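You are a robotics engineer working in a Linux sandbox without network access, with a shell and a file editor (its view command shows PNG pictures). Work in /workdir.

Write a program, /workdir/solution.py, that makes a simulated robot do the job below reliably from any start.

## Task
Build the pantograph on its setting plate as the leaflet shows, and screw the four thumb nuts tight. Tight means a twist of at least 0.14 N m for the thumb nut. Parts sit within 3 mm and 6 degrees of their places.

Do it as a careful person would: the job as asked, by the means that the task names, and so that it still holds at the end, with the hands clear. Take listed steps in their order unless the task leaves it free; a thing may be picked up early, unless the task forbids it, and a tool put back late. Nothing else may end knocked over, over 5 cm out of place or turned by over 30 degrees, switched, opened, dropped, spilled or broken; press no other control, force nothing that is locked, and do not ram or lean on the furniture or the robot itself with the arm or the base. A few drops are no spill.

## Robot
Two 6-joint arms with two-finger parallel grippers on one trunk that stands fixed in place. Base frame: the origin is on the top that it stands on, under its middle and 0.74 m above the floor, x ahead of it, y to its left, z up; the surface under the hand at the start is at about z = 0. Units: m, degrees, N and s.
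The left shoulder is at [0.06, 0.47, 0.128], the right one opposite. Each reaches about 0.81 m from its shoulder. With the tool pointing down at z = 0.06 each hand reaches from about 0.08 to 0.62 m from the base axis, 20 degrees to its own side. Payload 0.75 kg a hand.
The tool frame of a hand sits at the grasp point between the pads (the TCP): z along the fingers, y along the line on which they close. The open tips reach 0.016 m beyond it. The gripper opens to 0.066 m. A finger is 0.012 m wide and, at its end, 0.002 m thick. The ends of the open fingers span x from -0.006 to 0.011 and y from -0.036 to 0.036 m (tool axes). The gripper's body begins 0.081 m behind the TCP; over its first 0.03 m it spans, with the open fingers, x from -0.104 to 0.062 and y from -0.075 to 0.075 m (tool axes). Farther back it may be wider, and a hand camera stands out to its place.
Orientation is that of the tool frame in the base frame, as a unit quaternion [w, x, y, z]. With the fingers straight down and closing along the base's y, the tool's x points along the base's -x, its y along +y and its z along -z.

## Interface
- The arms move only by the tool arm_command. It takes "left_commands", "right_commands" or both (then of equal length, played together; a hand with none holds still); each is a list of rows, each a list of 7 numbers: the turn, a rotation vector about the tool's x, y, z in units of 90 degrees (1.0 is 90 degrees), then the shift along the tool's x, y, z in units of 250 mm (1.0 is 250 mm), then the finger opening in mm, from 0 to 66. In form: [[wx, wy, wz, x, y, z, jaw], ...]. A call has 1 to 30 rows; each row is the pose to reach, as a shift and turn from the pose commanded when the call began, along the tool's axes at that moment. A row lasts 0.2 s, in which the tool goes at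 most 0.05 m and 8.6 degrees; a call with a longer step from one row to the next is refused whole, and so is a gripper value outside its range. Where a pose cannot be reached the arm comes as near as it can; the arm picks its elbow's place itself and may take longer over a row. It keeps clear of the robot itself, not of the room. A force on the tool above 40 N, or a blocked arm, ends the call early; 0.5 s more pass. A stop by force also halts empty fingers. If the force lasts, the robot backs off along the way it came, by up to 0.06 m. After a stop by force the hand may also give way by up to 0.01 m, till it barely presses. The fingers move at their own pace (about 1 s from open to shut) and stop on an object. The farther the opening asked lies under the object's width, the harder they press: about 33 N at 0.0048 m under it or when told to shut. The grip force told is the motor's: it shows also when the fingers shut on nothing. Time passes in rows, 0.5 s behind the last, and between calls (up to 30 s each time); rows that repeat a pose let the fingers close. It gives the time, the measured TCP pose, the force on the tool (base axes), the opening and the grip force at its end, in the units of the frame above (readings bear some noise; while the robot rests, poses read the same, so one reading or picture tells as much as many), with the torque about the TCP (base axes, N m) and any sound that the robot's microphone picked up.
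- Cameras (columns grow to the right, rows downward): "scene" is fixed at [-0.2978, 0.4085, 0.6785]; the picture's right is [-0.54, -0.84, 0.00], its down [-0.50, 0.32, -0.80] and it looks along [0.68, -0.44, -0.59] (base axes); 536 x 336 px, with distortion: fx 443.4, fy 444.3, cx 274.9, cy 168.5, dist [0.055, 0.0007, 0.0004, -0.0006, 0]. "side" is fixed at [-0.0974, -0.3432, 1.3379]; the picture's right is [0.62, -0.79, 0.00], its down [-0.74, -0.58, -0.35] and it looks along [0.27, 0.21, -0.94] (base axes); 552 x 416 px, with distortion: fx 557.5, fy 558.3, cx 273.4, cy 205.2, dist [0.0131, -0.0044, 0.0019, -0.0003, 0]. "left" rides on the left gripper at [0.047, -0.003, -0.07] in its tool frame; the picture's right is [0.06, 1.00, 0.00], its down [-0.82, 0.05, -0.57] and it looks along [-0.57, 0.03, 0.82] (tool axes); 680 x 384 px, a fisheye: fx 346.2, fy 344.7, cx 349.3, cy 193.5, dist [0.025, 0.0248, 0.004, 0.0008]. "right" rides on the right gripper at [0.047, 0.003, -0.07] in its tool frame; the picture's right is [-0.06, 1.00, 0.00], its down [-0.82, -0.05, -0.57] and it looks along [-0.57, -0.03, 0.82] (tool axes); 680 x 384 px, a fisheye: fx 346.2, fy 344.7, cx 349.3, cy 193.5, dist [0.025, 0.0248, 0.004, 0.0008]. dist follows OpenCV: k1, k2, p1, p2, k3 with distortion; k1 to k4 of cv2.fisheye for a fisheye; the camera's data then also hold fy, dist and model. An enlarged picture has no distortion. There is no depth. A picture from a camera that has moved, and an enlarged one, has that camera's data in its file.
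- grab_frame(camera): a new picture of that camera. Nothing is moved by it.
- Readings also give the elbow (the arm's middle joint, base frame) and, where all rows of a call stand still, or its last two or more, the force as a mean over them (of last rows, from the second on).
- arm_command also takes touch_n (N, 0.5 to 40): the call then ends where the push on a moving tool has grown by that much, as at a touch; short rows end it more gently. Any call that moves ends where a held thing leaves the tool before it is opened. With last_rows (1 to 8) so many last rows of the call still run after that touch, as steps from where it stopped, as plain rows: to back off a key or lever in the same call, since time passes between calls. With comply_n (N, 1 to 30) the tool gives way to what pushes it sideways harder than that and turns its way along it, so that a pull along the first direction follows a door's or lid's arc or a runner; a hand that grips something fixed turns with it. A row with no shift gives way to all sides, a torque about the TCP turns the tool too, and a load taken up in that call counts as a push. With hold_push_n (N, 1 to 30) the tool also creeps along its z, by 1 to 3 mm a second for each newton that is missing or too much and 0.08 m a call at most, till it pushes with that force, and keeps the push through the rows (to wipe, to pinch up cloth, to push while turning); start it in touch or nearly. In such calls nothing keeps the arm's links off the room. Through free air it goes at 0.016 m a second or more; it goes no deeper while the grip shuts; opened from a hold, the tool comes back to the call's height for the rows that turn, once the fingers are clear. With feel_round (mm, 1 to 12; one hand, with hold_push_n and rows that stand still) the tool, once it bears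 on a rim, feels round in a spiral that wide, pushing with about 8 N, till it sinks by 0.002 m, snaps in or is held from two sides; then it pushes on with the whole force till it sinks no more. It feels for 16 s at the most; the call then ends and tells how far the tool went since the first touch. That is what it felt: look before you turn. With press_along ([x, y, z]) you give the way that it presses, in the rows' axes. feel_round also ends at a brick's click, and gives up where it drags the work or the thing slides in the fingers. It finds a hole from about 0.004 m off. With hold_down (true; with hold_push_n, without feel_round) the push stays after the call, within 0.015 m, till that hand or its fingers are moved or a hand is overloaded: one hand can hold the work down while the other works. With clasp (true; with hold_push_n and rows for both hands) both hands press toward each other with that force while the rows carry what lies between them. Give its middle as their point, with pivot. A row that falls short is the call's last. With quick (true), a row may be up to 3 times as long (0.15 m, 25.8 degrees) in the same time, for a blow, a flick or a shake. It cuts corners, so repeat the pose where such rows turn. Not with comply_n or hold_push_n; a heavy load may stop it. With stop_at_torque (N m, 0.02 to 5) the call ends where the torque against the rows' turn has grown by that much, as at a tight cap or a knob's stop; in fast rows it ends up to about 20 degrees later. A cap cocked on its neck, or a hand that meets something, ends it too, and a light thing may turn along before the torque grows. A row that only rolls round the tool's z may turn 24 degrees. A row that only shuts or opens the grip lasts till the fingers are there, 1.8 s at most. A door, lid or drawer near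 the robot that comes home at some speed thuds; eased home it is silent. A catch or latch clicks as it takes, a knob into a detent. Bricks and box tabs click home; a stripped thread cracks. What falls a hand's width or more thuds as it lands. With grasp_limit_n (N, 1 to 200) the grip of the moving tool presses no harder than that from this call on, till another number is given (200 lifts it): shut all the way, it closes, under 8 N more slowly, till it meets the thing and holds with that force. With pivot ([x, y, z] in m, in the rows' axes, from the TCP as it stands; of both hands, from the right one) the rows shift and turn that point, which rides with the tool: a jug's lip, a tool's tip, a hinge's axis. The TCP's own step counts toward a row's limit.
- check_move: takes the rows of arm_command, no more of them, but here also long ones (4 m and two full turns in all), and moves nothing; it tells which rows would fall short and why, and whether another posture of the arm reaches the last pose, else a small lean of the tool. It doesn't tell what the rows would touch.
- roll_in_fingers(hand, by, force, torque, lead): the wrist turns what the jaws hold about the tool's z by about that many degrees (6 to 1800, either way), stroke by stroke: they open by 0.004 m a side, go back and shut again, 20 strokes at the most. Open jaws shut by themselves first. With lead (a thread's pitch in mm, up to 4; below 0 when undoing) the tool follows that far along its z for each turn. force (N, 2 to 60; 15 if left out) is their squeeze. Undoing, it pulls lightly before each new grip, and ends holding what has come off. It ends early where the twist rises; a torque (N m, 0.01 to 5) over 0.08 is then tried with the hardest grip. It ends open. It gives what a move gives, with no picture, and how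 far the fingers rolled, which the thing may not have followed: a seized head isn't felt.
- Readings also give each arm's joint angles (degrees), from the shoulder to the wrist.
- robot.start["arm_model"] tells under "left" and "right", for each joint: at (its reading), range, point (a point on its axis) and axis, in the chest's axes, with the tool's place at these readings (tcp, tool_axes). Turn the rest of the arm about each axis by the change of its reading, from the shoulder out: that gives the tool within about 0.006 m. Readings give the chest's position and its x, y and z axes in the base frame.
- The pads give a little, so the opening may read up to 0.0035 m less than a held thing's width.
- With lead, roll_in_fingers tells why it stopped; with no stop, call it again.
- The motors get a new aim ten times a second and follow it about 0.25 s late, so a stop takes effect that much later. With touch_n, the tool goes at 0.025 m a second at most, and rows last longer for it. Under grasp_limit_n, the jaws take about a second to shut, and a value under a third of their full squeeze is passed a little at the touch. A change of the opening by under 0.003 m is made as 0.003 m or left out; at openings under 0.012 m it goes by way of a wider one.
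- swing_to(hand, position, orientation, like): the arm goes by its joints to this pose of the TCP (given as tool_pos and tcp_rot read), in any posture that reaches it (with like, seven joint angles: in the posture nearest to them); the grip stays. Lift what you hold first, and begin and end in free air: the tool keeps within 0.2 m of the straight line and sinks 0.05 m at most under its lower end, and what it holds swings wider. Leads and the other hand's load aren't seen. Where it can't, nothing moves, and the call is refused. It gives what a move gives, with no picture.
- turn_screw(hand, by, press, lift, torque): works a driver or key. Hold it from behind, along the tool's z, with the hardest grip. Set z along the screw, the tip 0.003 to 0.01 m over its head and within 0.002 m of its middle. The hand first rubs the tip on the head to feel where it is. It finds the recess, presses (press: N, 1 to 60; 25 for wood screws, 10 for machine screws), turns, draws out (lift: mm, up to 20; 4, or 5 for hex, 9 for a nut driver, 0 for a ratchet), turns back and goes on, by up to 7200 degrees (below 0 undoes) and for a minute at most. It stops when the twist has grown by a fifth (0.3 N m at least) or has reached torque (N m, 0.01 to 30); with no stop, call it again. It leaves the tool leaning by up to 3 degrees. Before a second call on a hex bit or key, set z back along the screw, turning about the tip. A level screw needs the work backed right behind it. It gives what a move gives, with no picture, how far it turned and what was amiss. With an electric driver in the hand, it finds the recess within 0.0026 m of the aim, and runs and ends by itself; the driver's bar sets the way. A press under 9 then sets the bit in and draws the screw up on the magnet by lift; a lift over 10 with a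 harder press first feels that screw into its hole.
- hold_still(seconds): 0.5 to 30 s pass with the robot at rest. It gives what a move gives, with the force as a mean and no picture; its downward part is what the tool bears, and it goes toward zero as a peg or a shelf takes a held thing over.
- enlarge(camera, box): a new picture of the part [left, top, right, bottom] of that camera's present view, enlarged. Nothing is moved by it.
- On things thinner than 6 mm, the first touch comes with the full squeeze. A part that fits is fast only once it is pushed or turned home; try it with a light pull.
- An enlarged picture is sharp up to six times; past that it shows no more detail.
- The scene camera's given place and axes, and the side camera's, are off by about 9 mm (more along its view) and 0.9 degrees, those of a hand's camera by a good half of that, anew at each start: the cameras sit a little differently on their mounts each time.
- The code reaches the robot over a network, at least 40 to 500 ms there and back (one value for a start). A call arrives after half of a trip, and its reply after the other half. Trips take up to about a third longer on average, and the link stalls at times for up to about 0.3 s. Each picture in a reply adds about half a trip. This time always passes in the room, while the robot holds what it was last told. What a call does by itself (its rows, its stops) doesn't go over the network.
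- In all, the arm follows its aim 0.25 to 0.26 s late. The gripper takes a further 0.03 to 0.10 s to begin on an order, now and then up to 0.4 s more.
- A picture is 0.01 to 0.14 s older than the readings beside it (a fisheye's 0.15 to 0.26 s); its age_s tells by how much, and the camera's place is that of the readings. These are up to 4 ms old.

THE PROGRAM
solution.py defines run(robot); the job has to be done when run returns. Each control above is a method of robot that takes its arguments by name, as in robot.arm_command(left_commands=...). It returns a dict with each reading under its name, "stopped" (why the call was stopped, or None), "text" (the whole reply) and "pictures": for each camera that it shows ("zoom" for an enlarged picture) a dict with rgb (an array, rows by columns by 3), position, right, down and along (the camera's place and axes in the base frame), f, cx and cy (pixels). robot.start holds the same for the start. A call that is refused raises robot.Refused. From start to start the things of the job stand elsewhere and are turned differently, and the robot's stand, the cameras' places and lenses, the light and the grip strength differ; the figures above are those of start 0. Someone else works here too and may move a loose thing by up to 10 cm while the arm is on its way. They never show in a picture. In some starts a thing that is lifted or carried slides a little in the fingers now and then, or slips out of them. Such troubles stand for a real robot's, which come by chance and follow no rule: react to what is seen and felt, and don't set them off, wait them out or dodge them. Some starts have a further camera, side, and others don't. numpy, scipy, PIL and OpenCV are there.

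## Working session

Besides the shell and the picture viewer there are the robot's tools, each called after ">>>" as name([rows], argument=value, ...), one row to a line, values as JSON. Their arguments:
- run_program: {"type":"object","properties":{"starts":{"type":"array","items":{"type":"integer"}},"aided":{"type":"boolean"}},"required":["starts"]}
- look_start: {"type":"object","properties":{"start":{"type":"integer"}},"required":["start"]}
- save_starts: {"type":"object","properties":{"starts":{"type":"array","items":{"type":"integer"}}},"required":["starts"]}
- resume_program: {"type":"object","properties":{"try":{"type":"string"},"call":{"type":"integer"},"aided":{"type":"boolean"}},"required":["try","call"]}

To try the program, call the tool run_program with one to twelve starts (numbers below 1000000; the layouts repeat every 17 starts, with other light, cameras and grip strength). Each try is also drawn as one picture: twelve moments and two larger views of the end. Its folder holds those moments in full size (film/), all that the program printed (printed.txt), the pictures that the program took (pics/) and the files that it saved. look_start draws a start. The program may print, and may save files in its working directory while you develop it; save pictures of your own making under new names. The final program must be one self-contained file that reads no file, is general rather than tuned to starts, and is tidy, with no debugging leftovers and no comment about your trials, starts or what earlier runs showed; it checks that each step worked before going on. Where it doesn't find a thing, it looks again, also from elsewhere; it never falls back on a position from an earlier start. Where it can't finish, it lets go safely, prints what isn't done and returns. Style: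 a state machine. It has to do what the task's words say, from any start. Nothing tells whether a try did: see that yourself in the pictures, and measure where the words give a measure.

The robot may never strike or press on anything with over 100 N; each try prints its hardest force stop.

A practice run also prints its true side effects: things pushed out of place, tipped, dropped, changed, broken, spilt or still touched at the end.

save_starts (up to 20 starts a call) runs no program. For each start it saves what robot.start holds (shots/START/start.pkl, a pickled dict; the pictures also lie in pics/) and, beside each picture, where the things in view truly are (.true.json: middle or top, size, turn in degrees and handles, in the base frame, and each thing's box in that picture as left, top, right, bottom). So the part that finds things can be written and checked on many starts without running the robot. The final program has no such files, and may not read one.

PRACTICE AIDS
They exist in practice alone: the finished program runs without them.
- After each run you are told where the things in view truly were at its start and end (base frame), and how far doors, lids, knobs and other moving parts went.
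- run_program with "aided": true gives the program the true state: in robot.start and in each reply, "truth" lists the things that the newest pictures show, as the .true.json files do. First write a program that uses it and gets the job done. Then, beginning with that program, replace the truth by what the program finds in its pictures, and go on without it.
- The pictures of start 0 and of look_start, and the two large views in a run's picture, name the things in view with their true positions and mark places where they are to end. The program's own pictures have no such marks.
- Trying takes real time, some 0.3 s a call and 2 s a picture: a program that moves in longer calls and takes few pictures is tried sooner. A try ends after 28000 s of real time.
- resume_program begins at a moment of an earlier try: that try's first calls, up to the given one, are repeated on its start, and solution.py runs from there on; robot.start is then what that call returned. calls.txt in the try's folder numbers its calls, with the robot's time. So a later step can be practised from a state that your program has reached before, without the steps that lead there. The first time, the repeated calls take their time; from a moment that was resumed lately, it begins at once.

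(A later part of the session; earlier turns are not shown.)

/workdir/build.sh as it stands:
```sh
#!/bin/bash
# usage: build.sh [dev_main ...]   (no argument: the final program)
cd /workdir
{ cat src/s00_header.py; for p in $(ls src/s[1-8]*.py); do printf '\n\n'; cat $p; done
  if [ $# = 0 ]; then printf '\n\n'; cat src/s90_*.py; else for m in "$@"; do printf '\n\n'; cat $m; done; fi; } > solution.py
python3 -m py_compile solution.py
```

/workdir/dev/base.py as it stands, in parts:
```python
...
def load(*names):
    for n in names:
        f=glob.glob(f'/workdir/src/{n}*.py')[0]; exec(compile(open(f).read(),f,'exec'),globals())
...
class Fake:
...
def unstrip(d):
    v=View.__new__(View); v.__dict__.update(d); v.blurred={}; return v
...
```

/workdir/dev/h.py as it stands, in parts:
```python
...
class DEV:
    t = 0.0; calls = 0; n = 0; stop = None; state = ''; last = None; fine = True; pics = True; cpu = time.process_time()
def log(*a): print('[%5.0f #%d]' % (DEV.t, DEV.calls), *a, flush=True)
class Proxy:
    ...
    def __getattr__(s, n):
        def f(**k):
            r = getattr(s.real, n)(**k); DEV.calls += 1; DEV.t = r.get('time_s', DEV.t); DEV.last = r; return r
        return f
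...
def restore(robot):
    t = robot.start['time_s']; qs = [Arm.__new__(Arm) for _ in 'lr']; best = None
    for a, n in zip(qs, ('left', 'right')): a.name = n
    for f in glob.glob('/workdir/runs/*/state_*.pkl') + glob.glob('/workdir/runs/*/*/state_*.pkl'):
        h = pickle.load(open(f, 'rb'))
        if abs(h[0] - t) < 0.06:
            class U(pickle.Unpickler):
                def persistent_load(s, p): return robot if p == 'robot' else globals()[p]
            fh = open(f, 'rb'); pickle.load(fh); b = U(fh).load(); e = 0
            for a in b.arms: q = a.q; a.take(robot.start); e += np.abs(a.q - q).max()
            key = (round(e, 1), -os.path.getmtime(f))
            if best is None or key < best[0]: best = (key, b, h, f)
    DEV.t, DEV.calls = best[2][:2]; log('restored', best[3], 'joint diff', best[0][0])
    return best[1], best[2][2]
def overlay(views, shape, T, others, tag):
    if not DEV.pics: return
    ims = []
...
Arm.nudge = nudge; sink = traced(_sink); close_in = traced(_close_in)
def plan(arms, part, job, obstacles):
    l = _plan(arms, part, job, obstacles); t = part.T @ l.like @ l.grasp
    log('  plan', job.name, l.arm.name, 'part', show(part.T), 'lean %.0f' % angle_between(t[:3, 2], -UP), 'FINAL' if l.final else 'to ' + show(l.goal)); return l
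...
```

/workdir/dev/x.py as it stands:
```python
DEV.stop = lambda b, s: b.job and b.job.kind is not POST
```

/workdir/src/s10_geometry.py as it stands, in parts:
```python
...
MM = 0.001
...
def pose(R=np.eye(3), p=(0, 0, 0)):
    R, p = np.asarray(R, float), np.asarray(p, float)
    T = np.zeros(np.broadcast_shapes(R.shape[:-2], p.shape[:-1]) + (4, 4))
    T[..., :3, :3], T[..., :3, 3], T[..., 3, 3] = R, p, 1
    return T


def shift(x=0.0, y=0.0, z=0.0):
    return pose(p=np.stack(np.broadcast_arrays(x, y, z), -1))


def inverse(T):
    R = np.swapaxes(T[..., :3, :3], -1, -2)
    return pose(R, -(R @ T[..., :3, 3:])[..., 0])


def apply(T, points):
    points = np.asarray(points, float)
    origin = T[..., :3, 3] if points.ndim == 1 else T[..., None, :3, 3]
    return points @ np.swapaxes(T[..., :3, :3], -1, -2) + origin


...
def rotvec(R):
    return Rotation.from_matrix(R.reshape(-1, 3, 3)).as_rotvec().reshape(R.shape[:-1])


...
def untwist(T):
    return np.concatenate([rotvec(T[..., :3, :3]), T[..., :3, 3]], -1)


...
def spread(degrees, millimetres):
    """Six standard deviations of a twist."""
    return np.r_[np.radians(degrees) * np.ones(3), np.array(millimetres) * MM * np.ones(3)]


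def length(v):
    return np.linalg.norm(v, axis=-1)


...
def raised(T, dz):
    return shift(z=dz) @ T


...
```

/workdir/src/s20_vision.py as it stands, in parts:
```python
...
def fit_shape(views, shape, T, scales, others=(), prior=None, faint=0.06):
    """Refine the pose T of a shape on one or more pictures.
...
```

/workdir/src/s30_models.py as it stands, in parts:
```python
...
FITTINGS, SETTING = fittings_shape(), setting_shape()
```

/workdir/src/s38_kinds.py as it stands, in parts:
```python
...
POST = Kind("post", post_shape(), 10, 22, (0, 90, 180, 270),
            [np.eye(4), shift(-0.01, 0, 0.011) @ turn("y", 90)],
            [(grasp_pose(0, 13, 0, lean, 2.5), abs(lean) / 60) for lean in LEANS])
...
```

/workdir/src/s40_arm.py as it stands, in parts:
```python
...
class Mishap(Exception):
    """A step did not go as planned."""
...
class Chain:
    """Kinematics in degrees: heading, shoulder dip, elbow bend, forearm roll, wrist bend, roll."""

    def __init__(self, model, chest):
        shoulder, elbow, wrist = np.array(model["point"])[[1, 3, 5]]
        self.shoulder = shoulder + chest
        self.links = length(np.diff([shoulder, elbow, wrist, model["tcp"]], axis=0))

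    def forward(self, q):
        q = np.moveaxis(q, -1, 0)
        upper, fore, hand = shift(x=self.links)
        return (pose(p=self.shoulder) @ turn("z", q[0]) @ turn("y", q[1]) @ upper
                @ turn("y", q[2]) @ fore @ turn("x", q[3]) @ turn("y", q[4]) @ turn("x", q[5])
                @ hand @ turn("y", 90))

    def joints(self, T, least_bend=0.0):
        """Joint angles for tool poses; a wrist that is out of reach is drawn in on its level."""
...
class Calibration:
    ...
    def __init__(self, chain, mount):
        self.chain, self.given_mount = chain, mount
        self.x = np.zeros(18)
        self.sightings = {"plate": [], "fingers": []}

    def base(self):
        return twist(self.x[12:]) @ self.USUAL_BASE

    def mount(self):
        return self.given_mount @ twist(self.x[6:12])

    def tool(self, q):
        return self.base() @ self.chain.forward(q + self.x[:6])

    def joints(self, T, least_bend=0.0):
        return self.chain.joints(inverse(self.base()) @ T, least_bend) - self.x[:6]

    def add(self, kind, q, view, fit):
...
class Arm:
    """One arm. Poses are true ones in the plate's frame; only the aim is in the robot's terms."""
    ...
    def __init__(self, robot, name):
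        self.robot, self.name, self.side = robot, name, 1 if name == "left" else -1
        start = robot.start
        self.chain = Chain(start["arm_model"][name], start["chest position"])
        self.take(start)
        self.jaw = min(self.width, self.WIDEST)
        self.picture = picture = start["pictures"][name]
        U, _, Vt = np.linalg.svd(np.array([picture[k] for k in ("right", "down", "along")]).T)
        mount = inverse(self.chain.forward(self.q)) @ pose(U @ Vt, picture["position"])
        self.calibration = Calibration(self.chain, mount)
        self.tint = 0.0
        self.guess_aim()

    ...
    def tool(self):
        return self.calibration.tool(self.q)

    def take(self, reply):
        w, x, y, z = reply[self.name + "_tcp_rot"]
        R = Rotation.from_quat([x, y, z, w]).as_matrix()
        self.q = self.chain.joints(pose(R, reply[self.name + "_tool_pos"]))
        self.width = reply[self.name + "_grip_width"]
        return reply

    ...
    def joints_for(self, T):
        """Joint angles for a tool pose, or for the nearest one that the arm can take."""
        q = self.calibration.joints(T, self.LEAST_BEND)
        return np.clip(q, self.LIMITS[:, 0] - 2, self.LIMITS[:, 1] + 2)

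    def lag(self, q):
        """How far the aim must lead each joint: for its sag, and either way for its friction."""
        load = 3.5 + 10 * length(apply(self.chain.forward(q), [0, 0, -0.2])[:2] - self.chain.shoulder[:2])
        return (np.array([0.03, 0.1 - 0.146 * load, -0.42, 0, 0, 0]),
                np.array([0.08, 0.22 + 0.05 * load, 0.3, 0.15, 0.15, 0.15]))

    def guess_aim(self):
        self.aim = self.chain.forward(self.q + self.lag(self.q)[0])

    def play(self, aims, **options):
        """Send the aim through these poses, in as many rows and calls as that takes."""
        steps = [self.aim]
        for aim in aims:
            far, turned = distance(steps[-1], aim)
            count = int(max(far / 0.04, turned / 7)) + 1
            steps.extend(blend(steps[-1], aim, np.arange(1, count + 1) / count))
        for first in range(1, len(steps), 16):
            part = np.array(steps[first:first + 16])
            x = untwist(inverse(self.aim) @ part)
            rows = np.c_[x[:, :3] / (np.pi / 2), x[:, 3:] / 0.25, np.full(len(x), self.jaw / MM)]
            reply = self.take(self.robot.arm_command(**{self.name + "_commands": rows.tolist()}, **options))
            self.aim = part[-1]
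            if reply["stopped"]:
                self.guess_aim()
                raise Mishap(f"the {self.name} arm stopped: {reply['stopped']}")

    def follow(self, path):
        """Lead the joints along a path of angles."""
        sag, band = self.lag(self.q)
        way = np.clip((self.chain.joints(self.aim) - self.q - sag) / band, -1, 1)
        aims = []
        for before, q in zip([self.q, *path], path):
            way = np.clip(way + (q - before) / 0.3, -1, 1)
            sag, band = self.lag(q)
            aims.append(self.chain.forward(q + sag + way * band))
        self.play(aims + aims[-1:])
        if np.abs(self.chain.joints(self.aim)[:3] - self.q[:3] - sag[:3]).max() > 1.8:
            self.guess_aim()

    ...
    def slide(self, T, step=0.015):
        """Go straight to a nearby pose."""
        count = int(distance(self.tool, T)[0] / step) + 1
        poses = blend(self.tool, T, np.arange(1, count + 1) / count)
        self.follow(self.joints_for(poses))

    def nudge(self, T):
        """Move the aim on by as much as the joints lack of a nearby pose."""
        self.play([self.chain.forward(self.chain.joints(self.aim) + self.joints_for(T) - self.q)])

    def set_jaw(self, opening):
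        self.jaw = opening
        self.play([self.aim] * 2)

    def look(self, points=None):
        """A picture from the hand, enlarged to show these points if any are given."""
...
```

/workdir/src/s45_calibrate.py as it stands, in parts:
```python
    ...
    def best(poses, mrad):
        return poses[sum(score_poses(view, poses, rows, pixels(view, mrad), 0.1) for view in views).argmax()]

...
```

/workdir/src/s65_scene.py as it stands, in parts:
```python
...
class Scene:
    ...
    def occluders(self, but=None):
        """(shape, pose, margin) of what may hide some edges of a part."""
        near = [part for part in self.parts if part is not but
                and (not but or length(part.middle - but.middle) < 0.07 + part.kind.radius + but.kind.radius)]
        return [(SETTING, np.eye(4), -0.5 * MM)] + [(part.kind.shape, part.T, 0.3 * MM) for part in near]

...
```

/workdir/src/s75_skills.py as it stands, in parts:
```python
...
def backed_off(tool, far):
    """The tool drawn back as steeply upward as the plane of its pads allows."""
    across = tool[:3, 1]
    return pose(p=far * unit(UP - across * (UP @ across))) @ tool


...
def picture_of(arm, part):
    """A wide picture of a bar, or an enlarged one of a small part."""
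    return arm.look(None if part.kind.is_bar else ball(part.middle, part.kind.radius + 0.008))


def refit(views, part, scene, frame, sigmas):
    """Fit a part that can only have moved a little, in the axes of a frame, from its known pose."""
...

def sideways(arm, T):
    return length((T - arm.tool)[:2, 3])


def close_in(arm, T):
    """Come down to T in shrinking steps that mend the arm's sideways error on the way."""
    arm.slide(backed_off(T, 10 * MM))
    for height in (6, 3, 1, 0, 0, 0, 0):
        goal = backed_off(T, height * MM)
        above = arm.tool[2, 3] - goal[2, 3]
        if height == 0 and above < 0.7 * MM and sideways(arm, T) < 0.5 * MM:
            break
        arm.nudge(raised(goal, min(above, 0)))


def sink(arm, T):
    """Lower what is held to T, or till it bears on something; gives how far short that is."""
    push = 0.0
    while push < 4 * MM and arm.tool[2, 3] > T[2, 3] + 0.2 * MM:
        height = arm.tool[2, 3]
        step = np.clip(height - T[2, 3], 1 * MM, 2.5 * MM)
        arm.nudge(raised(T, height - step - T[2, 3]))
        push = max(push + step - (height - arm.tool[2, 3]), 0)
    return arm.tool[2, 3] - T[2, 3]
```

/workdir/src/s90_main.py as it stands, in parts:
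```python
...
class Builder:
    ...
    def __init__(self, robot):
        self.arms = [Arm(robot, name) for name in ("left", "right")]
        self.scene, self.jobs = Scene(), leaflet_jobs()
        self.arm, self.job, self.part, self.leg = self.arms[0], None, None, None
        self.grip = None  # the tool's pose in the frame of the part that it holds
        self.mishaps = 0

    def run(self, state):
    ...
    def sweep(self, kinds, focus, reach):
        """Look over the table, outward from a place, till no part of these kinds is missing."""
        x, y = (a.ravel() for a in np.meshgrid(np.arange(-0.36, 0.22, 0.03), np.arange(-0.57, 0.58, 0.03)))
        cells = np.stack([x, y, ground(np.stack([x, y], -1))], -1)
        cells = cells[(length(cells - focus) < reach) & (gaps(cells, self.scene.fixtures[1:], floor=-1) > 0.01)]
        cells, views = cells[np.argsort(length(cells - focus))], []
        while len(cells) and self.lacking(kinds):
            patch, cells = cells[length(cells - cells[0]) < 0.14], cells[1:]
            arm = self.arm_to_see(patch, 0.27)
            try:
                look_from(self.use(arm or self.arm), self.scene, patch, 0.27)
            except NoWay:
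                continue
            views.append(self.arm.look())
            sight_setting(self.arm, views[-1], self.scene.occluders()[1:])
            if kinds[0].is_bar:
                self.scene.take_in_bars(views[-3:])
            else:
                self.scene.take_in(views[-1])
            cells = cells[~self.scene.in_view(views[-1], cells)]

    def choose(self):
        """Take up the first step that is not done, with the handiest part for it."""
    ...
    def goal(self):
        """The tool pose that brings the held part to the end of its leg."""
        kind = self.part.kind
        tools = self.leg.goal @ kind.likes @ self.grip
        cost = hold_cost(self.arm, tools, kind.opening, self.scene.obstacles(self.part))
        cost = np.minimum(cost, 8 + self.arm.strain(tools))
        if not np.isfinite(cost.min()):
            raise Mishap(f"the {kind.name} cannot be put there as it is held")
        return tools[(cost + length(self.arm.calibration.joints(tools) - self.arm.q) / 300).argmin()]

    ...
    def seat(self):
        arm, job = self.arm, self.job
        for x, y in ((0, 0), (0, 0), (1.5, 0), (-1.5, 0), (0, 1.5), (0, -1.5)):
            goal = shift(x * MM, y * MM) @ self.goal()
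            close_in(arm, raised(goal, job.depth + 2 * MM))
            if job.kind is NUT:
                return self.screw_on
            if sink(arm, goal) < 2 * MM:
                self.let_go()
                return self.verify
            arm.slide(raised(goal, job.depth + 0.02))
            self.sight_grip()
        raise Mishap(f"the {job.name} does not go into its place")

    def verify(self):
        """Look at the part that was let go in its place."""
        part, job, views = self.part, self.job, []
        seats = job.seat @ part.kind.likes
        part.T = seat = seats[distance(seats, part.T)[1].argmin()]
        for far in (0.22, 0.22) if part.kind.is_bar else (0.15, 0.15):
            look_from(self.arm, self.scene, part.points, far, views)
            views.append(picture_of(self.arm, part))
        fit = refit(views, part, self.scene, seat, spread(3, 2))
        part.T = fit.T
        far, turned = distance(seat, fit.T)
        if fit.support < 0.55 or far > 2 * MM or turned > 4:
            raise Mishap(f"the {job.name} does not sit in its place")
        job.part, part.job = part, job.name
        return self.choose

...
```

```bash
cd /workdir; cat > dev/t.py <<'EOF'
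exec(open('/workdir/dev/base.py').read())
np.set_printoptions(precision=3)
print(Fake(0).start['arm_model']['left'])
for n in (0,1,2,3,4,5):
    for s in ('left','right'):
        f=Fake(n); a=Arm(f,s); m=f.start['arm_model'][s]
        mir=np.where([1,0,0,1,0,1],-a.side,1)
        for R in (np.array(m['tool_axes']).T,):
            U,_,V=np.linalg.svd(R)
            q=a.chain.joints(pose(U@V,np.array(m['tcp'])+f.start['chest position']))
            print(n,s,np.delete(m['at'],2)-mir*q, a.q-q, a.chain.links*1e3, f.start['chest position'], f.start['chest axes'][0])
EOF
python3 dev/t.py
```

```text
{'at': [51.95, 16.06, 0.0, 70.08, 0.04, 94.7, 51.65], 'range': [[-175.0, 175.0], [-104.0, 70.0], [0.0, 0.0], [2.0, 178.0], [-175.0, 175.0], [-105.0, 126.0], [-175.0, 175.0]], 'point': [[0.06, 0.47, -0.048], [0.06, 0.47, 0.0], [0.06, 0.47, 0.0], [0.1464, 0.3596, 0.2719], [0.2694, 0.2025, 0.2853], [0.3309, 0.1239, 0.2921], [0.3299, 0.1251, 0.1873]], 'axis': [[0.0, 0.0, -1.0], [0.7874, 0.6164, 0.0], [0.0, 0.0, 0.0], [0.7874, 0.6164, 0.0], [-0.615, 0.7856, -0.0674], [0.7875, 0.6164, -0.0008], [0.0096, -0.011, 0.9999]], 'slides': [False, False, False, False, False, False, False], 'tcp': [0.3291, 0.1261, 0.0923], 'tool_axes': [[-1.0, 0.0044, 0.0088], [0.0045, 0.9999, 0.011], [-0.0088, 0.011, -0.9999]]}
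0 left [-0.004 78.791 11.207  0.033  0.035 -0.049] [ 0.003 -0.131  0.154  0.    -0.096 -0.022] [305.913 300.005 199.82 ] [0.0, -0.0002, 0.1279] [1.0, 0.0004, 0.0]
0 right [-0.002 78.765 11.235  0.035  0.033 -0.045] [ 0.079 -0.007 -0.03  -0.009 -0.023  0.022] [305.907 299.919 199.823] [0.0, -0.0002, 0.1279] [1.0, 0.0004, 0.0]
1 left [-0.013 78.771 11.23   0.038  0.027 -0.05 ] [-0.009 -0.04   0.062 -0.008 -0.008 -0.005] [305.888 299.945 199.733] [0.0002, -0.0001, 0.128] [1.0, -0.0001, 0.0]
1 right [-0.009 78.777 11.212  0.033  0.039 -0.045] [ 0.051 -0.028  0.04  -0.064 -0.012  0.035] [305.893 299.968 199.726] [0.0002, -0.0001, 0.128] [1.0, -0.0001, 0.0]
2 left [-0.008 78.784 11.201  0.033  0.039 -0.058] [-0.044 -0.006  0.008  0.029 -0.068  0.012] [305.92  299.982 199.724] [0.0, 0.0, 0.1279] [1.0, -0.0003, 0.0]
2 right [ 0.002 78.777 11.231  0.039  0.02  -0.039] [-0.006  0.017 -0.066 -0.01   0.042 -0.033] [305.896 299.942 199.731] [0.0, 0.0, 0.1279] [1.0, -0.0003, 0.0]
3 left [-0.009 78.795 11.201  0.039  0.035 -0.053] [-0.031  0.01   0.043 -0.033 -0.067  0.09 ] [305.905 300.09  199.726] [0.0001, -0.0, 0.1282] [1.0, -0.0005, 0.0]
3 right [-0.007 78.802 11.192  0.037  0.027 -0.046] [-0.039 -0.048  0.093  0.035 -0.028 -0.038] [305.854 300.05  199.735] [0.0001, -0.0, 0.1282] [1.0, -0.0005, 0.0]
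4 left [-0.011 78.797 11.188  0.018  0.059 -0.047] [ 0.011 -0.063  0.088  0.014 -0.045 -0.02 ] [305.901 300.022 199.721] [0.0, 0.0, 0.1281] [1.0, 0.0005, 0.0]
4 right [-0.009 78.795 11.19   0.036  0.037 -0.05 ] [ 0.047  0.022 -0.017 -0.1   -0.001 -0.062] [305.842 300.033 199.733] [0.0, 0.0, 0.1281] [1.0, 0.0005, 0.0]
5 left [-0.01  78.781 11.212  0.022  0.045 -0.044] [ 0.023 -0.02   0.003 -0.015 -0.001  0.029] [305.927 299.92  199.727] [-0.0, 0.0, 0.1279] [1.0, 0.0003, 0.0]
5 right [-0.009 78.794 11.182  0.045  0.039 -0.033] [-0.025  0.041 -0.111  0.05   0.108 -0.026] [305.861 300.035 199.725] [-0.0, 0.0, 0.1279] [1.0, 0.0003, 0.0]
```

```bash
cd /workdir; python3 - <<'EOF'
import json,glob
f=sorted(glob.glob('shots/7/pics/*side*.true.json')+glob.glob('shots/7/pics/*scene*.true.json'))[0]
d=json.load(open(f)); print(f, type(d))
for e in (d if isinstance(d,list) else d.get('things',d)): print(e)
EOF
tail -5 runs/012_start7/calls.txt | cut -c1-200; sed -n 48,66p runs/012_start7/calls.txt | cut -c1-120
```

```text
shots/7/pics/000_scene.true.json <class 'dict'>
{'name': 'long bar', 'centre': [0.33, 0.373, 0.035], 'size': [0.246, 0.018, 0.007], 'yaw': 1.0, 'tilt': 0, 'foot_top_z': [0.031, 0.038], 'box': [136, 234, 213, 276]}
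{'name': 'short bar', 'centre': [0.332, 0.278, 0.035], 'size': [0.134, 0.018, 0.007], 'yaw': 1.0, 'tilt': 0, 'foot_top_z': [0.031, 0.038], 'box': [174, 220, 213, 243]}
{'name': 'pencil bar', 'centre': [0.319, 0.325, 0.043], 'size': [0.246, 0.018, 0.056], 'yaw': 1.0, 'tilt': 0, 'foot_top_z': [0.015, 0.071], 'box': [151, 220, 216, 261]}
{'name': 'short bar', 'centre': [0.329, 0.421, 0.035], 'size': [0.134, 0.018, 0.007], 'yaw': 1.0, 'tilt': 0, 'foot_top_z': [0.031, 0.038], 'box': [139, 254, 184, 281]}
{'name': 'joint post', 'centre': [0.196, -0.191, 0.028], 'size': [0.022, 0.022, 0.038], 'yaw': -174.0, 'tilt': 0, 'foot_top_z': [0.009, 0.048], 'box': [307, 155, 315, 166]}
{'name': 'joint post', 'centre': [0.327, -0.332, 0.028], 'size': [0.022, 0.022, 0.038], 'yaw': 170.0, 'tilt': 0, 'foot_top_z': [0.009, 0.048], 'box': [293, 124, 301, 135]}
{'name': 'joint post', 'centre': [0.478, -0.335, 0.028], 'size': [0.022, 0.022, 0.038], 'yaw': 16.0, 'tilt': 0, 'foot_top_z': [0.009, 0.048], 'box': [260, 113, 267, 123]}
{'name': 'joint post', 'centre': [0.349, -0.188, 0.028], 'size': [0.022, 0.022, 0.038], 'yaw': -154.0, 'tilt': 0, 'foot_top_z': [0.009, 0.048], 'box': [269, 142, 276, 153]}
{'name': 'thumb nut', 'centre': [0.25, -0.333, 0.015], 'size': [0.024, 0.024, 0.011], 'yaw': 105.0, 'tilt': 0, 'foot_top_z': [0.009, 0.02], 'box': [312, 135, 318, 140]}
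{'name': 'thumb nut', 'centre': [0.138, -0.23, 0.006], 'size': [0.024, 0.024, 0.011], 'yaw': -76.0, 'tilt': 0, 'foot_top_z': [0.0, 0.011], 'box': [327, 160, 335, 167]}
{'name': 'thumb nut', 'centre': [0.369, -0.34, 0.015], 'size': [0.024, 0.024, 0.011], 'yaw': -126.0, 'tilt': 0, 'foot_top_z': [0.009, 0.02], 'box': [285, 125, 292, 130]}
{'name': 'thumb nut', 'centre': [0.408, -0.158, 0.015], 'size': [0.024, 0.024, 0.011], 'yaw': -178.0, 'tilt': 0, 'foot_top_z': [0.009, 0.02], 'box': [251, 146, 258, 152]}
{'name': 'setting plate', 'centre': [0.336, 0.043, 0.026], 'size': [0.35, 0.22, 0.033], 'yaw': -89.0, 'tilt': 0, 'foot_top_z': [0.009, 0.042], 'box': [178, 148, 295, 237]}
{'name': 'pantograph board', 'centre': [0.336, 0.043, 0.016], 'size': [0.82, 0.3, 0.031], 'yaw': -89.0, 'tilt': 0, 'foot_top_z': [0.0, 0.031], 'box': [111, 118, 333, 309]}
{'name': 'pantograph leaflet', 'centre': [0.611, 0.07, 0.133], 'size': [0.42, 0.193, 0.265], 'yaw': -87.0, 'tilt': 0, 'foot_top_z': [0.0, 0.265], 'box': [90, 69, 225, 218]}
870 1512.2 s grab_frame
871 1514.4 s enlarge
872 1518.3 s arm_command
873 1519.9 s arm_command
874 1519.9 s enlarge
48 92.2 s enlarge
49 95.8 s arm_command
50 95.9 s grab_frame
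51 98.7 s arm_command
52 98.7 s grab_frame
53 102.0 s arm_command
54 102.1 s grab_frame
55 107.5 s arm_command
56 108.3 s arm_command
57 108.4 s grab_frame
58 113.2 s arm_command
59 116.6 s arm_command
60 119.0 s arm_command
61 119.1 s grab_frame
62 124.2 s arm_command
63 124.3 s grab_frame
64 128.0 s arm_command
65 128.1 s grab_frame
66 128.7 s enlarge
```

```bash
cd /workdir; python3 - <<'EOF'
import cv2,numpy as np
d='runs/012_start7/'
a=[cv2.imread(d+n) for n in ('o0069_inspect_locate.jpg','o0072_pick_refit.jpg','o0080_carry_refit.jpg','o0197_verify_refit.jpg')]
top=np.hstack([a[0],a[1]]); bot=np.hstack([a[3],a[2]]); cv2.imwrite('tmp/a.png',np.vstack([top,bot]))
EOF
```

```text
(no output)
```

View /workdir/tmp/a.png

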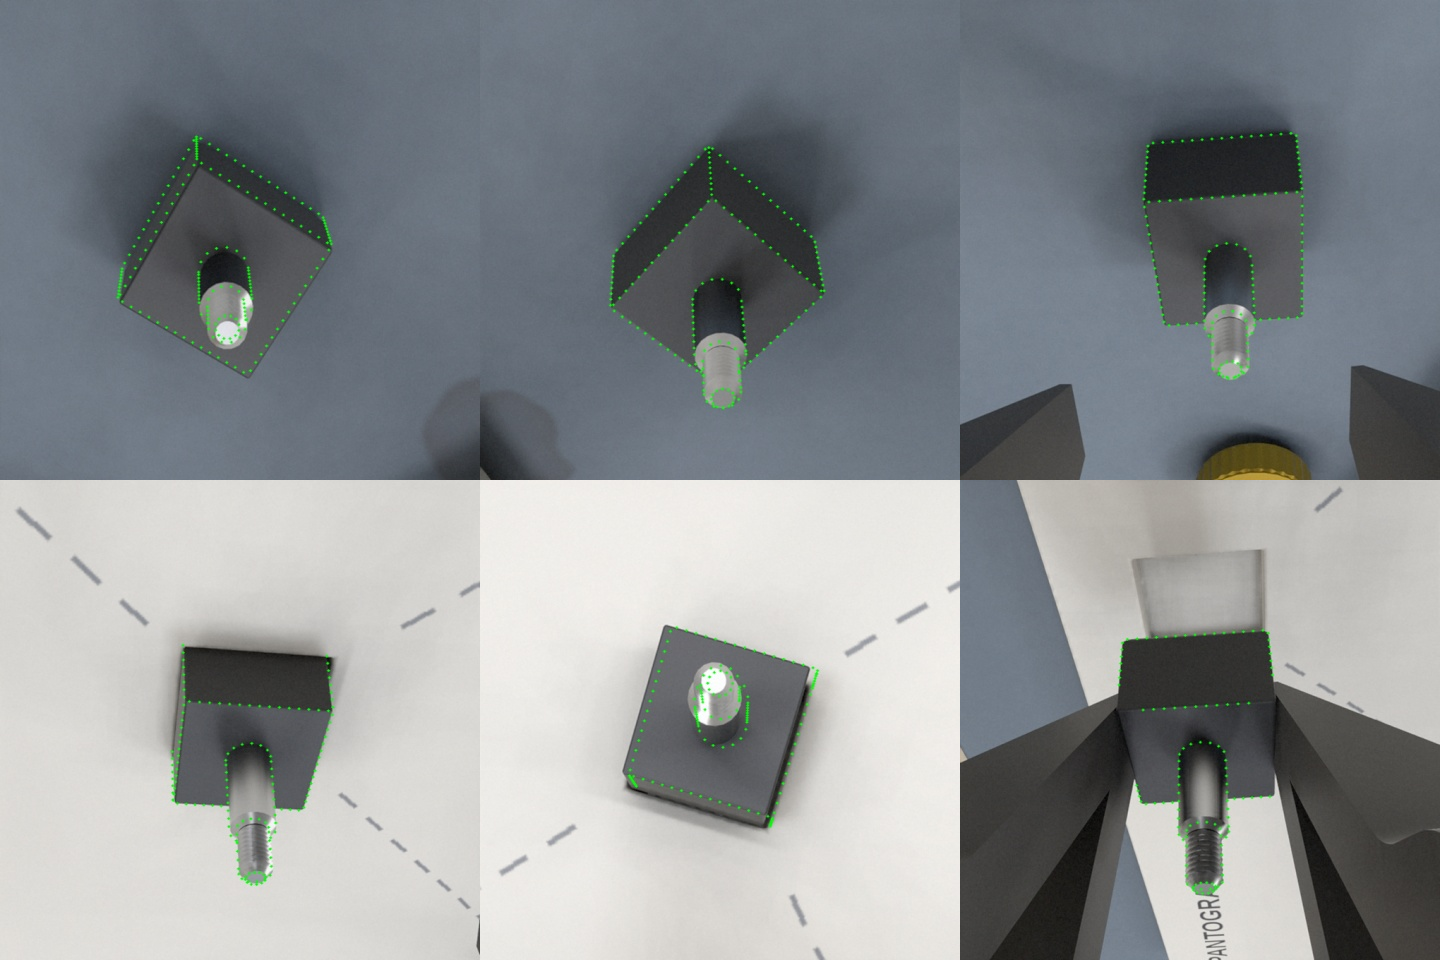

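```bash
cd /workdir; cat >> dev/base.py <<'EOF'
def state(f):
    class U(pickle.Unpickler):
        def persistent_load(s,p): return None if p=='robot' else globals()[p]
        def find_class(s,m,n): return globals()[n] if n in globals() and not m.startswith('numpy') else super().find_class(m,n)
    if 'Builder' not in globals(): load('s90')
    fh=open(f,'rb'); pickle.load(fh); return U(fh).load()
def views_of(f):
    d=pickle.load(open(f,'rb')); vs=[]
    for e in d['views']:
        v=unstrip(e); v.rgb=cv2.imdecode(v.rgb,1); v.hidden=np.unpackbits(v.hidden)[:v.rgb.shape[0]*v.rgb.shape[1]].reshape(v.rgb.shape[:2]); vs.append(v)
    d['views']=vs; return d
EOF
cat > dev/t.py <<'EOF'
exec(open('/workdir/dev/base.py').read())
for run in ('012_start7','012_start0'):
  b=state(sorted(glob.glob(f'runs/{run}/state_*choose.pkl'))[0])
  for a in b.arms:
    c=a.calibration; print(run,a.name,'offs',c.x[:6],'mount',np.degrees(c.x[6:9]),c.x[9:12]*1e3)
    for q,cam,w in c.sightings['plate']:
        e=untwist(inverse(cam)@c.tool(q)@c.mount()); P=(c.tool(q)@c.mount()@inverse(cam)); pt=apply(cam,[0,0,cam[2,3]/-cam[2,2]])
        print('  q',q.round(0),'res',np.degrees(e[:3]),e[3:]*1e3,'at target',(apply(P,pt)-pt)*1e3)
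  for f in sorted(glob.glob(f'runs/{run}/v*verify.pkl')):
    d=views_of(f)
    for v in d['views']:
        ft=fit_shape([v],POST.shape,d['fit'],(8,6,4,3,3),[(SETTING,np.eye(4),-.0005)],(d['fit'],np.eye(4),spread(.3,(3,3,.01))))
        print(f[-18:],v.q.round(0),'%.2f'%ft.support,ft.T[:3,3]*1e3)
EOF
python3 dev/t.py
```

```text
<function run at 0x7f215e4619e0> left offs [-0.02  0.17 -0.36 -1.13 -1.15  0.41] mount [-0.25  0.27 -0.62] [ 1.74  0.44 -5.94]
  q [-59. -42.  19. -15. 120. -66.] res [ 0.07 -0.    0.02] [-0.35  0.16 -0.05] at target [-0.25 -0.37 -0.03]
  q [-72. -71.  90.  12.  68. -66.] res [-0.1  -0.11 -0.01] [ 0.02 -0.02 -0.25] at target [ 0.05 -0.43  0.48]
  q [-33. -97. 110. -15.  65.  52.] res [ 0.05 -0.05  0.07] [0.26 0.42 0.45] at target [ 0.02 -0.44 -0.17]
  q [-64. -58.  69.  20.  95. -13.] res [-0.05  0.13 -0.14] [ 0.36 -0.25  0.15] at target [0.7  0.53 0.19]
  q [-57. -57.  65.  16.  83.  91.] res [-0.04  0.12 -0.02] [-0.72 -0.02  0.  ] at target [-0.26  0.13  0.06]
  q [-49. -52.  61. -19.  91.  22.] res [-0.08  0.04 -0.03] [-0.38 -0.2  -0.24] at target [-0.09 -0.01  0.32]
  q [ -53.  -60.   68.  -12.   76. -121.] res [-0.05  0.    0.04] [-0.26 -0.37  0.22] at target [ 0.21 -0.13 -0.27]
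  q [-53. -46.  60.  -5.  87. -33.] res [ 0.14  0.04 -0.09] [-0.05  0.14  0.16] at target [-0.14  0.11 -0.25]
  q [-30. -92. 100.   1.  84. -51.] res [0.04 0.03 0.04] [ 0.05  0.18 -0.07] at target [-0.16  0.17  0.04]
  q [-46. -99. 106.   1.  84. -87.] res [ 0.04 -0.12  0.03] [ 0.84 -0.01  0.45] at target [-0.08  0.2  -0.49]
  q [-34. -67.  71.   1.  88. -75.] res [ 0.06 -0.12  0.01] [ 0.45  0.37 -0.1 ] at target [ 0.12 -0.14  0.12]
<function run at 0x7f215e4619e0> right offs [-0.3   0.15  0.18 -0.33 -0.23  2.24] mount [ 0.05 -0.27  0.12] [ 4.61  2.49 -8.07]
  q [ 59. -40.  14.  15. 123.  66.] res [ 0.07  0.04 -0.02] [-0.47  0.56 -0.04] at target [ 0.08 -0.21  0.09]
  q [ 75. -60.  74. -10.  70.  64.] res [ 0.05  0.11 -0.02] [ 0.24  0.6  -0.18] at target [0.06 0.68 0.42]
  q [ 44. -87. 101.  14.  61. -45.] res [-0.08 -0.11 -0.04] [ 0.52 -0.37  0.63] at target [ 0.33  0.52 -0.27]
  q [ 68. -42.  42. -19. 104.   9.] res [-0.09  0.07  0.13] [-0.6  -0.45 -0.55] at target [-0.11 -0.31  0.55]
  q [ 61. -40.  37. -14.  94. -93.] res [-0.15 -0.03 -0.02] [ 0.07 -0.19 -0.05] at target [-0.3   0.24  0.19]
  q [ 55. -35.  30.  22. 100. -16.] res [-0.12  0.03  0.  ] [ 0.04 -0.48  0.43] at target [-0.16  0.37 -0.24]
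  q [ 59. -45.  43.  12.  83. 125.] res [-0.06 -0.01  0.01] [ 0.02 -0.33 -0.09] at target [-0.03  0.09  0.07]
  q [ 58. -28.  27.   7. 100.  36.] res [ 0.12  0.08 -0.01] [-0.06  0.18  0.58] at target [ 0.05  0.18 -0.59]
  q [ 34. -98. 106.   1.  82.  -9.] res [ 0.31  0.15 -0.06] [-1.4   0.47  0.78] at target [-0.04 -0.82 -1.3 ]
  q [  30. -104.  113.    8.   94.   26.] res [ 0.08 -0.03 -0.03] [-0.91  0.32 -0.72] at target [-0.37 -1.04  0.67]
012_start0 left offs [-0.18  0.54 -0.41  4.52  0.37 -2.77] mount [-0.62 -0.5  -0.37] [ 0.77 -4.83  6.74]
  q [-59. -41.  17. -15. 121. -66.] res [0.08 0.03 0.06] [-0.31  0.48  0.15] at target [ 0.07 -0.14 -0.15]
  q [-71. -53.  60.   6.  78. -69.] res [-0.18 -0.1   0.  ] [ 0.01 -0.24 -0.06] at target [ 0.27 -0.43  0.43]
  q [-45. -87. 101. -15.  59.  34.] res [ 0.06 -0.2  -0.19] [ 0.19  0.03 -0.02] at target [-1.   -0.04 -0.19]
  q [-64. -36.  31.  14. 111. -12.] res [-0.05  0.    0.04] [-0.07 -0.36 -0.18] at target [-0.22  0.14  0.05]
  q [-58. -36.  29.  10.  98.  89.] res [-0.03  0.22  0.1 ] [-0.47 -0.22 -0.11] at target [ 0.3  -0.2   0.06]
  q [-51. -32.  24. -26. 101.  10.] res [-0.16 -0.03  0.05] [ 0.18 -0.08  0.14] at target [ 0.31 -0.44  0.16]
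  q [ -56.  -41.   38.  -15.   84. -131.] res [-0.01  0.08  0.15] [-0.01 -0.11  0.2 ] at target [-0.28  0.1  -0.2 ]
  q [-54. -23.  15. -12. 104. -41.] res [ 0.09  0.03 -0.09] [-0.12  0.31 -0.  ] at target [ 0.05 -0.07  0.03]
  q [-40. -86.  91.  -5.  85. -45.] res [ 0.25 -0.02 -0.02] [0.62 0.83 0.71] at target [ 0.    0.48 -0.86]
  q [ -75.  -90.   99.   10.   84. -102.] res [ 0.22 -0.13 -0.07] [-0.07  1.67 -0.21] at target [ 0.37 -0.74  0.42]
  q [-45. -58.  54.  -5.  93. -71.] res [-0.01  0.11  0.  ] [ 0.18 -0.31 -0.31] at target [-0.68  0.56  0.09]
012_start0 right offs [-0.25 -0.12 -0.35 -0.76 -2.14 -1.62] mount [0.22 0.5  0.15] [ -1.39  -1.18 -10.03]
  q [ 59. -41.  16.  15. 122.  66.] res [0.03 0.   0.06] [ 0.01 -0.37  0.05] at target [-0.47  0.11 -0.24]
  q [ 64. -71.  91. -10.  66.  52.] res [-0.04 -0.03 -0.09] [-0.71 -0.37  0.17] at target [ 0.09 -0.84 -0.28]
  q [ 24. -84.  99.  20.  69. -67.] res [-0.09 -0.06 -0.02] [0.06 0.22 0.17] at target [0.44 0.51 0.54]
  q [ 59. -57.  67. -21.  92.   3.] res [-0.04 -0.18 -0.  ] [-0.23 -0.48 -0.11] at target [ 0.53 -0.84  0.34]
  q [  52.  -53.   59.  -14.   83. -101.] res [ 0.32 -0.03 -0.05] [0.17 0.57 0.12] at target [ 0.51 -0.4  -0.37]
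  q [ 45. -45.  49.  19. 100. -29.] res [-0.03 -0.    0.02] [ 0.16  0.19 -0.03] at target [0.04 0.25 0.23]
  q [ 49. -55.  60.  15.  82. 112.] res [-0.09 -0.03  0.11] [ 0.1  -0.63  0.11] at target [-0.09  0.19 -0.19]
  q [ 49. -41.  51.   4.  92.  25.] res [ 0.02 -0.01  0.04] [0.01 0.27 0.08] at target [0.2  0.06 0.01]
  q [ 21. -90.  99.   0.  83. -24.] res [ 0.06  0.21 -0.04] [-0.4   0.75 -0.15] at target [-0.2   0.73  0.38]
  q [   9. -113.  118.    0.   87.  -36.] res [-0.12  0.16  0.01] [-0.77 -0.4  -0.43] at target [-0.08 -0.01  0.48]
```

```bash
cd /workdir; python3 - <<'EOF'
import re
p='src/s40_arm.py'; s=open(p).read()
s=s.replace('''    def __init__(self, model, chest):
        shoulder, elbow, wrist = np.array(model["point"])[[1, 3, 5]]
        self.shoulder = shoulder + chest
        self.links = length(np.diff([shoulder, elbow, wrist, model["tcp"]], axis=0))
''','''    def __init__(self, model, chest, side):
        shoulder, elbow, wrist = np.array(model["point"])[[1, 3, 5]]
        self.shoulder = shoulder + chest
        self.links = length(np.diff([shoulder, elbow, wrist, model["tcp"]], axis=0))
        self.signs = np.array([-side, 1, 1, -side, 1, -side])
        q = self.joints(pose(np.transpose(model["tool_axes"]), np.add(model["tcp"], chest)))
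        self.zeros = np.delete(model["at"], 2) - self.signs * q

    def readings(self, q):
        """The same angles as the robot counts them."""
        return np.insert(self.signs * q + self.zeros, 2, 0)
''')
s=s.replace('''Chain(start["arm_model"][name], start["chest position"])''','''Chain(start["arm_model"][name], start["chest position"], self.side)''')
old=s[s.index('    def nudge(self, T):'):s.index('    def set_jaw')]
new='''    def aim_joints(self, q):
        """Aim the joints at these very angles, which rows of tool poses would only come near."""
        aim = self.chain.forward(q)
        x, y, z, w = Rotation.from_matrix(aim[:3, :3]).as_quat()
        try:
            reply = self.robot.swing_to(hand=self.name, position=aim[:3, 3].tolist(), orientation=[w, x, y, z],
                                        like=self.chain.readings(q).tolist())
        except self.robot.Refused:
            return self.play([aim])
        self.arrive(reply, aim)

    def nudge(self, T):
        """Make a fine step toward T. Heavy joints that would stick are left, and the wrist makes up for them."""
        weights = 1 / spread((0.6, 0.6, 0.15), (0.25, 0.25, 0.5))
        back = inverse(self.tool)
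        error = weights * untwist(back @ self.calibration.tool(self.joints_for(T)))
        slopes = weights * untwist(back @ self.calibration.tool(self.q + 0.01 * np.eye(6))) / 0.01
        free = np.ones(6, bool)
        for _ in range(3):
            J = slopes * free[:, None]
            step = np.linalg.solve(J @ J.T + 0.1 * np.eye(6), J @ error)
            free &= (step >= (0.15, 0, 0, 0, 0, 0)) | (step <= (-0.15, -1, -1, 0, 0, 0))
        sag, band = self.lag(self.q)
        lead = self.chain.joints(self.aim) - self.q - sag
        way = np.sign(step) * (np.abs(step) > 0.04)
        self.aim_joints(self.q + step + sag + lead + way * np.maximum(band - way * lead, 0))

'''
s=s.replace(old,new)
old=s[s.index('            reply = self.take(self.robot.arm_command('):s.index('    def follow')]
new='''            self.arrive(self.robot.arm_command(**{self.name + "_commands": rows.tolist()}, **options), part[-1])

    def arrive(self, reply, aim):
        self.take(reply)
        self.aim = aim
        if reply["stopped"]:
            self.guess_aim()
            raise Mishap(f"the {self.name} arm stopped: {reply['stopped']}")

'''
s=s.replace(old,new)
open(p,'w').write(s)

p='src/s75_skills.py'; s=open(p).read()
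s=s.replace('''def sideways(arm, T):''','''def sight_plate(view, scene):
    """Where a wide picture shows the plate: it may have slid, and the arm may be a little off."""
    others, sigmas = scene.occluders()[1:], spread((0.15, 0.15, 0.6), (2.5, 2.5, 0.6))
    fit = fit_shape([view], SETTING, np.eye(4), (16, 12, 8, 6, 4, 3, 2, 2), others, (np.eye(4), np.eye(4), sigmas))
    if fit.support < 0.5:
        raise Mishap("the plate is not where it was")
    return fit.T


def sideways(arm, T):''')
old=s[s.index('def close_in'):]
new='''def close_in(arm, T):
    """Come down to T in shrinking steps that mend the arm's sideways error on the way."""
    arm.slide(backed_off(T, 14 * MM))
    for height in (9, 5, 2, 0, 0, 0, 0):
        goal = backed_off(T, height * MM)
        above = arm.tool[2, 3] - goal[2, 3]
        if height == 0 and above < 0.7 * MM and sideways(arm, T) < 0.4 * MM:
            break
        arm.nudge(raised(goal, min(above, 0)))


def sink(arm, T):
    """Lower what is held to T, or till it bears on something; gives how far short that is."""
    push = 0.0
    while push < 4 * MM and arm.tool[2, 3] > T[2, 3] + 0.5 * MM:
        height = arm.tool[2, 3]
        step = np.clip(height - T[2, 3], 1 * MM, 2.5 * MM)
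        arm.nudge(raised(T, height - step - T[2, 3]))
        push = max(push + step - (height - arm.tool[2, 3]), 0)
    return arm.tool[2, 3] - T[2, 3]
'''
s=s.replace(old,new)
open(p,'w').write(s)

p='src/s90_main.py'; s=open(p).read()
s=s.replace('''        self.mishaps = 0
''','''        self.plate = np.eye(4)  # where the working arm last saw the plate
        self.mishaps = 0
''',1)
s=s.replace('''        tools = self.leg.goal @ kind.likes @ self.grip
''','''        tools = self.leg.goal @ kind.likes @ self.grip
''')
s=s.replace('''        for x, y in ((0, 0), (0, 0), (1.5, 0), (-1.5, 0), (0, 1.5), (0, -1.5)):
            goal = shift(x * MM, y * MM) @ self.goal()
''','''        for x, y in ((0, 0), (0, 0), (1.5, 0), (-1.5, 0), (0, 1.5), (0, -1.5)):
            goal = sight_plate(arm.look(), self.scene) @ shift(x * MM, y * MM) @ self.goal()
''')
s=s.replace('''            if sink(arm, goal) < 2 * MM:''','''            if sink(arm, goal) < job.depth - 2.5 * MM:''')
s=s.replace('''            views.append(picture_of(self.arm, part))
        fit = refit(views, part, self.scene, seat, spread(3, 2))''','''            views.append(self.arm.look())
            views[-1].pose = inverse(sight_plate(views[-1], self.scene)) @ views[-1].pose
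        fit = refit(views, part, self.scene, seat, spread(3, 2))''')
s=s.replace('''        self.plate = np.eye(4)  # where the working arm last saw the plate
''','')
open(p,'w').write(s)

p='dev/h.py'; s=open(p).read()
s=s.replace('''            r = getattr(s.real, n)(**k); DEV.calls''','''            try: r = getattr(s.real, n)(**k)
            except s.Refused as e: log('REFUSED', n, str(e)[:150]); raise
            if r.get('truth'): DEV.truth = r['truth']
            DEV.calls''')
s=s.replace("def log(*a): print('[%5.0f #%d]' % (DEV.t, DEV.calls), *a, flush=True)","LOG = open('log.txt', 'w')\ndef log(*a): print('[%5.0f #%d]' % (DEV.t, DEV.calls), *a, flush=True, file=LOG)\n_print = print\ndef print(*a, **k):\n    _print(*a, **k)\n    if 'file' not in k: log('PRINT', *a)")
s=s.replace('''def plan(arms''','''_sight_plate = sight_plate
def sight_plate(view, scene, *a):
    T = _sight_plate(view, scene, *a); p = DEV.b.job.seat[:3, 3]
    log('  plate at seat', (apply(T, p) - p) * 1e3, np.degrees(rotvec(T[:3, :3])))
    overlay([view], SETTING, T, scene.occluders()[1:], 'plate'); return T
def plan(arms''')
s=s.replace("DEV.t, DEV.calls = best[2][:2];","DEV.t, DEV.calls = best[2][:2]\n    for a in best[1].arms:\n        if not hasattr(a.chain, 'zeros'): a.chain.signs = np.array([-a.side, 1, 1, -a.side, 1, -a.side]); a.chain.zeros = np.array([0, 78.79, 11.21, .035, .035, -.047])\n   ")
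open(p,'w').write(s)
EOF
sed -n '/def restore/,/def overlay/p' dev/h.py; ./build.sh src/s90_main.py dev/h.py dev/x.py; ls runs/012_start7/ | grep -c '^v'; ls runs/012_start0 | grep state | head -4
```

```text
def restore(robot):
    t = robot.start['time_s']; qs = [Arm.__new__(Arm) for _ in 'lr']; best = None
    for a, n in zip(qs, ('left', 'right')): a.name = n
    for f in glob.glob('/workdir/runs/*/state_*.pkl') + glob.glob('/workdir/runs/*/*/state_*.pkl'):
        h = pickle.load(open(f, 'rb'))
        if abs(h[0] - t) < 0.06:
            class U(pickle.Unpickler):
                def persistent_load(s, p): return robot if p == 'robot' else globals()[p]
            fh = open(f, 'rb'); pickle.load(fh); b = U(fh).load(); e = 0
            for a in b.arms: q = a.q; a.take(robot.start); e += np.abs(a.q - q).max()
            key = (round(e, 1), -os.path.getmtime(f))
            if best is None or key < best[0]: best = (key, b, h, f)
    DEV.t, DEV.calls = best[2][:2]
    for a in best[1].arms:
        if not hasattr(a.chain, 'zeros'): a.chain.signs = np.array([-a.side, 1, 1, -a.side, 1, -a.side]); a.chain.zeros = np.array([0, 78.79, 11.21, .035, .035, -.047])
    log('restored', best[3], 'joint diff', best[0][0])
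    return best[1], best[2][2]
def overlay(views, shape, T, others, tag):
103
state_0048_survey.pkl
state_0059_choose.pkl
state_0059_inspect.pkl
state_0065_pick.pkl
```

>>> resume_program(try="012_start7", call=69)

```text
start 7: the program ran to its end; ended at 316 s after 146 calls; force stops 0; side effects: none; picture: runs/018_start7/film.png
truly, at the start (base frame, m): long bar middle [0.33, 0.373, 0.035], turned 1.0 degrees; short bar middle [0.332, 0.278, 0.035], turned 1.0 degrees; pencil bar middle [0.319, 0.325, 0.043], turned 1.0 degrees; short bar middle [0.329, 0.421, 0.035], turned 1.0 degrees; joint post middle [0.196, -0.191, 0.028], turned -174.0 degrees; joint post middle [0.327, -0.332, 0.028], turned 170.0 degrees; joint post middle [0.478, -0.335, 0.028], turned 16.0 degrees; joint post middle [0.349, -0.188, 0.028], turned -154.0 degrees; thumb nut middle [0.25, -0.333, 0.015], turned 105.0 degrees; thumb nut middle [0.138, -0.23, 0.006], turned -76.0 degrees; thumb nut middle [0.369, -0.34, 0.015], turned -126.0 degrees; thumb nut middle [0.408, -0.158, 0.015], turned -178.0 degrees; setting plate middle [0.336, 0.043, 0.026], turned -89.0 degrees; pantograph board middle [0.336, 0.043, 0.016], turned -89.0 degrees; pantograph leaflet middle [0.611, 0.07, 0.133], turned -87.0 degrees
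truly, at the end (base frame, m): long bar middle [0.33, 0.373, 0.035], turned 1.0 degrees; short bar middle [0.332, 0.278, 0.035], turned 1.0 degrees; pencil bar middle [0.319, 0.325, 0.043], turned 1.0 degrees; short bar middle [0.329, 0.421, 0.035], turned 1.0 degrees; joint post middle [0.338, -0.032, 0.034], turned -179.0 degrees; joint post middle [0.334, 0.118, 0.034], turned -89.0 degrees; joint post middle [0.252, 0.042, 0.034], turned 91.0 degrees; joint post middle [0.419, 0.044, 0.034], turned -89.0 degrees; thumb nut middle [0.25, -0.333, 0.015], turned 105.0 degrees; thumb nut middle [0.138, -0.23, 0.006], turned -76.0 degrees; thumb nut middle [0.369, -0.34, 0.015], turned -126.0 degrees; thumb nut middle [0.408, -0.158, 0.015], turned -178.0 degrees; setting plate middle [0.336, 0.043, 0.026], turned -89.0 degrees; pantograph board middle [0.336, 0.043, 0.016], turned -89.0 degrees; pantograph leaflet middle [0.611, 0.07, 0.133], turned -87.0 degrees
```

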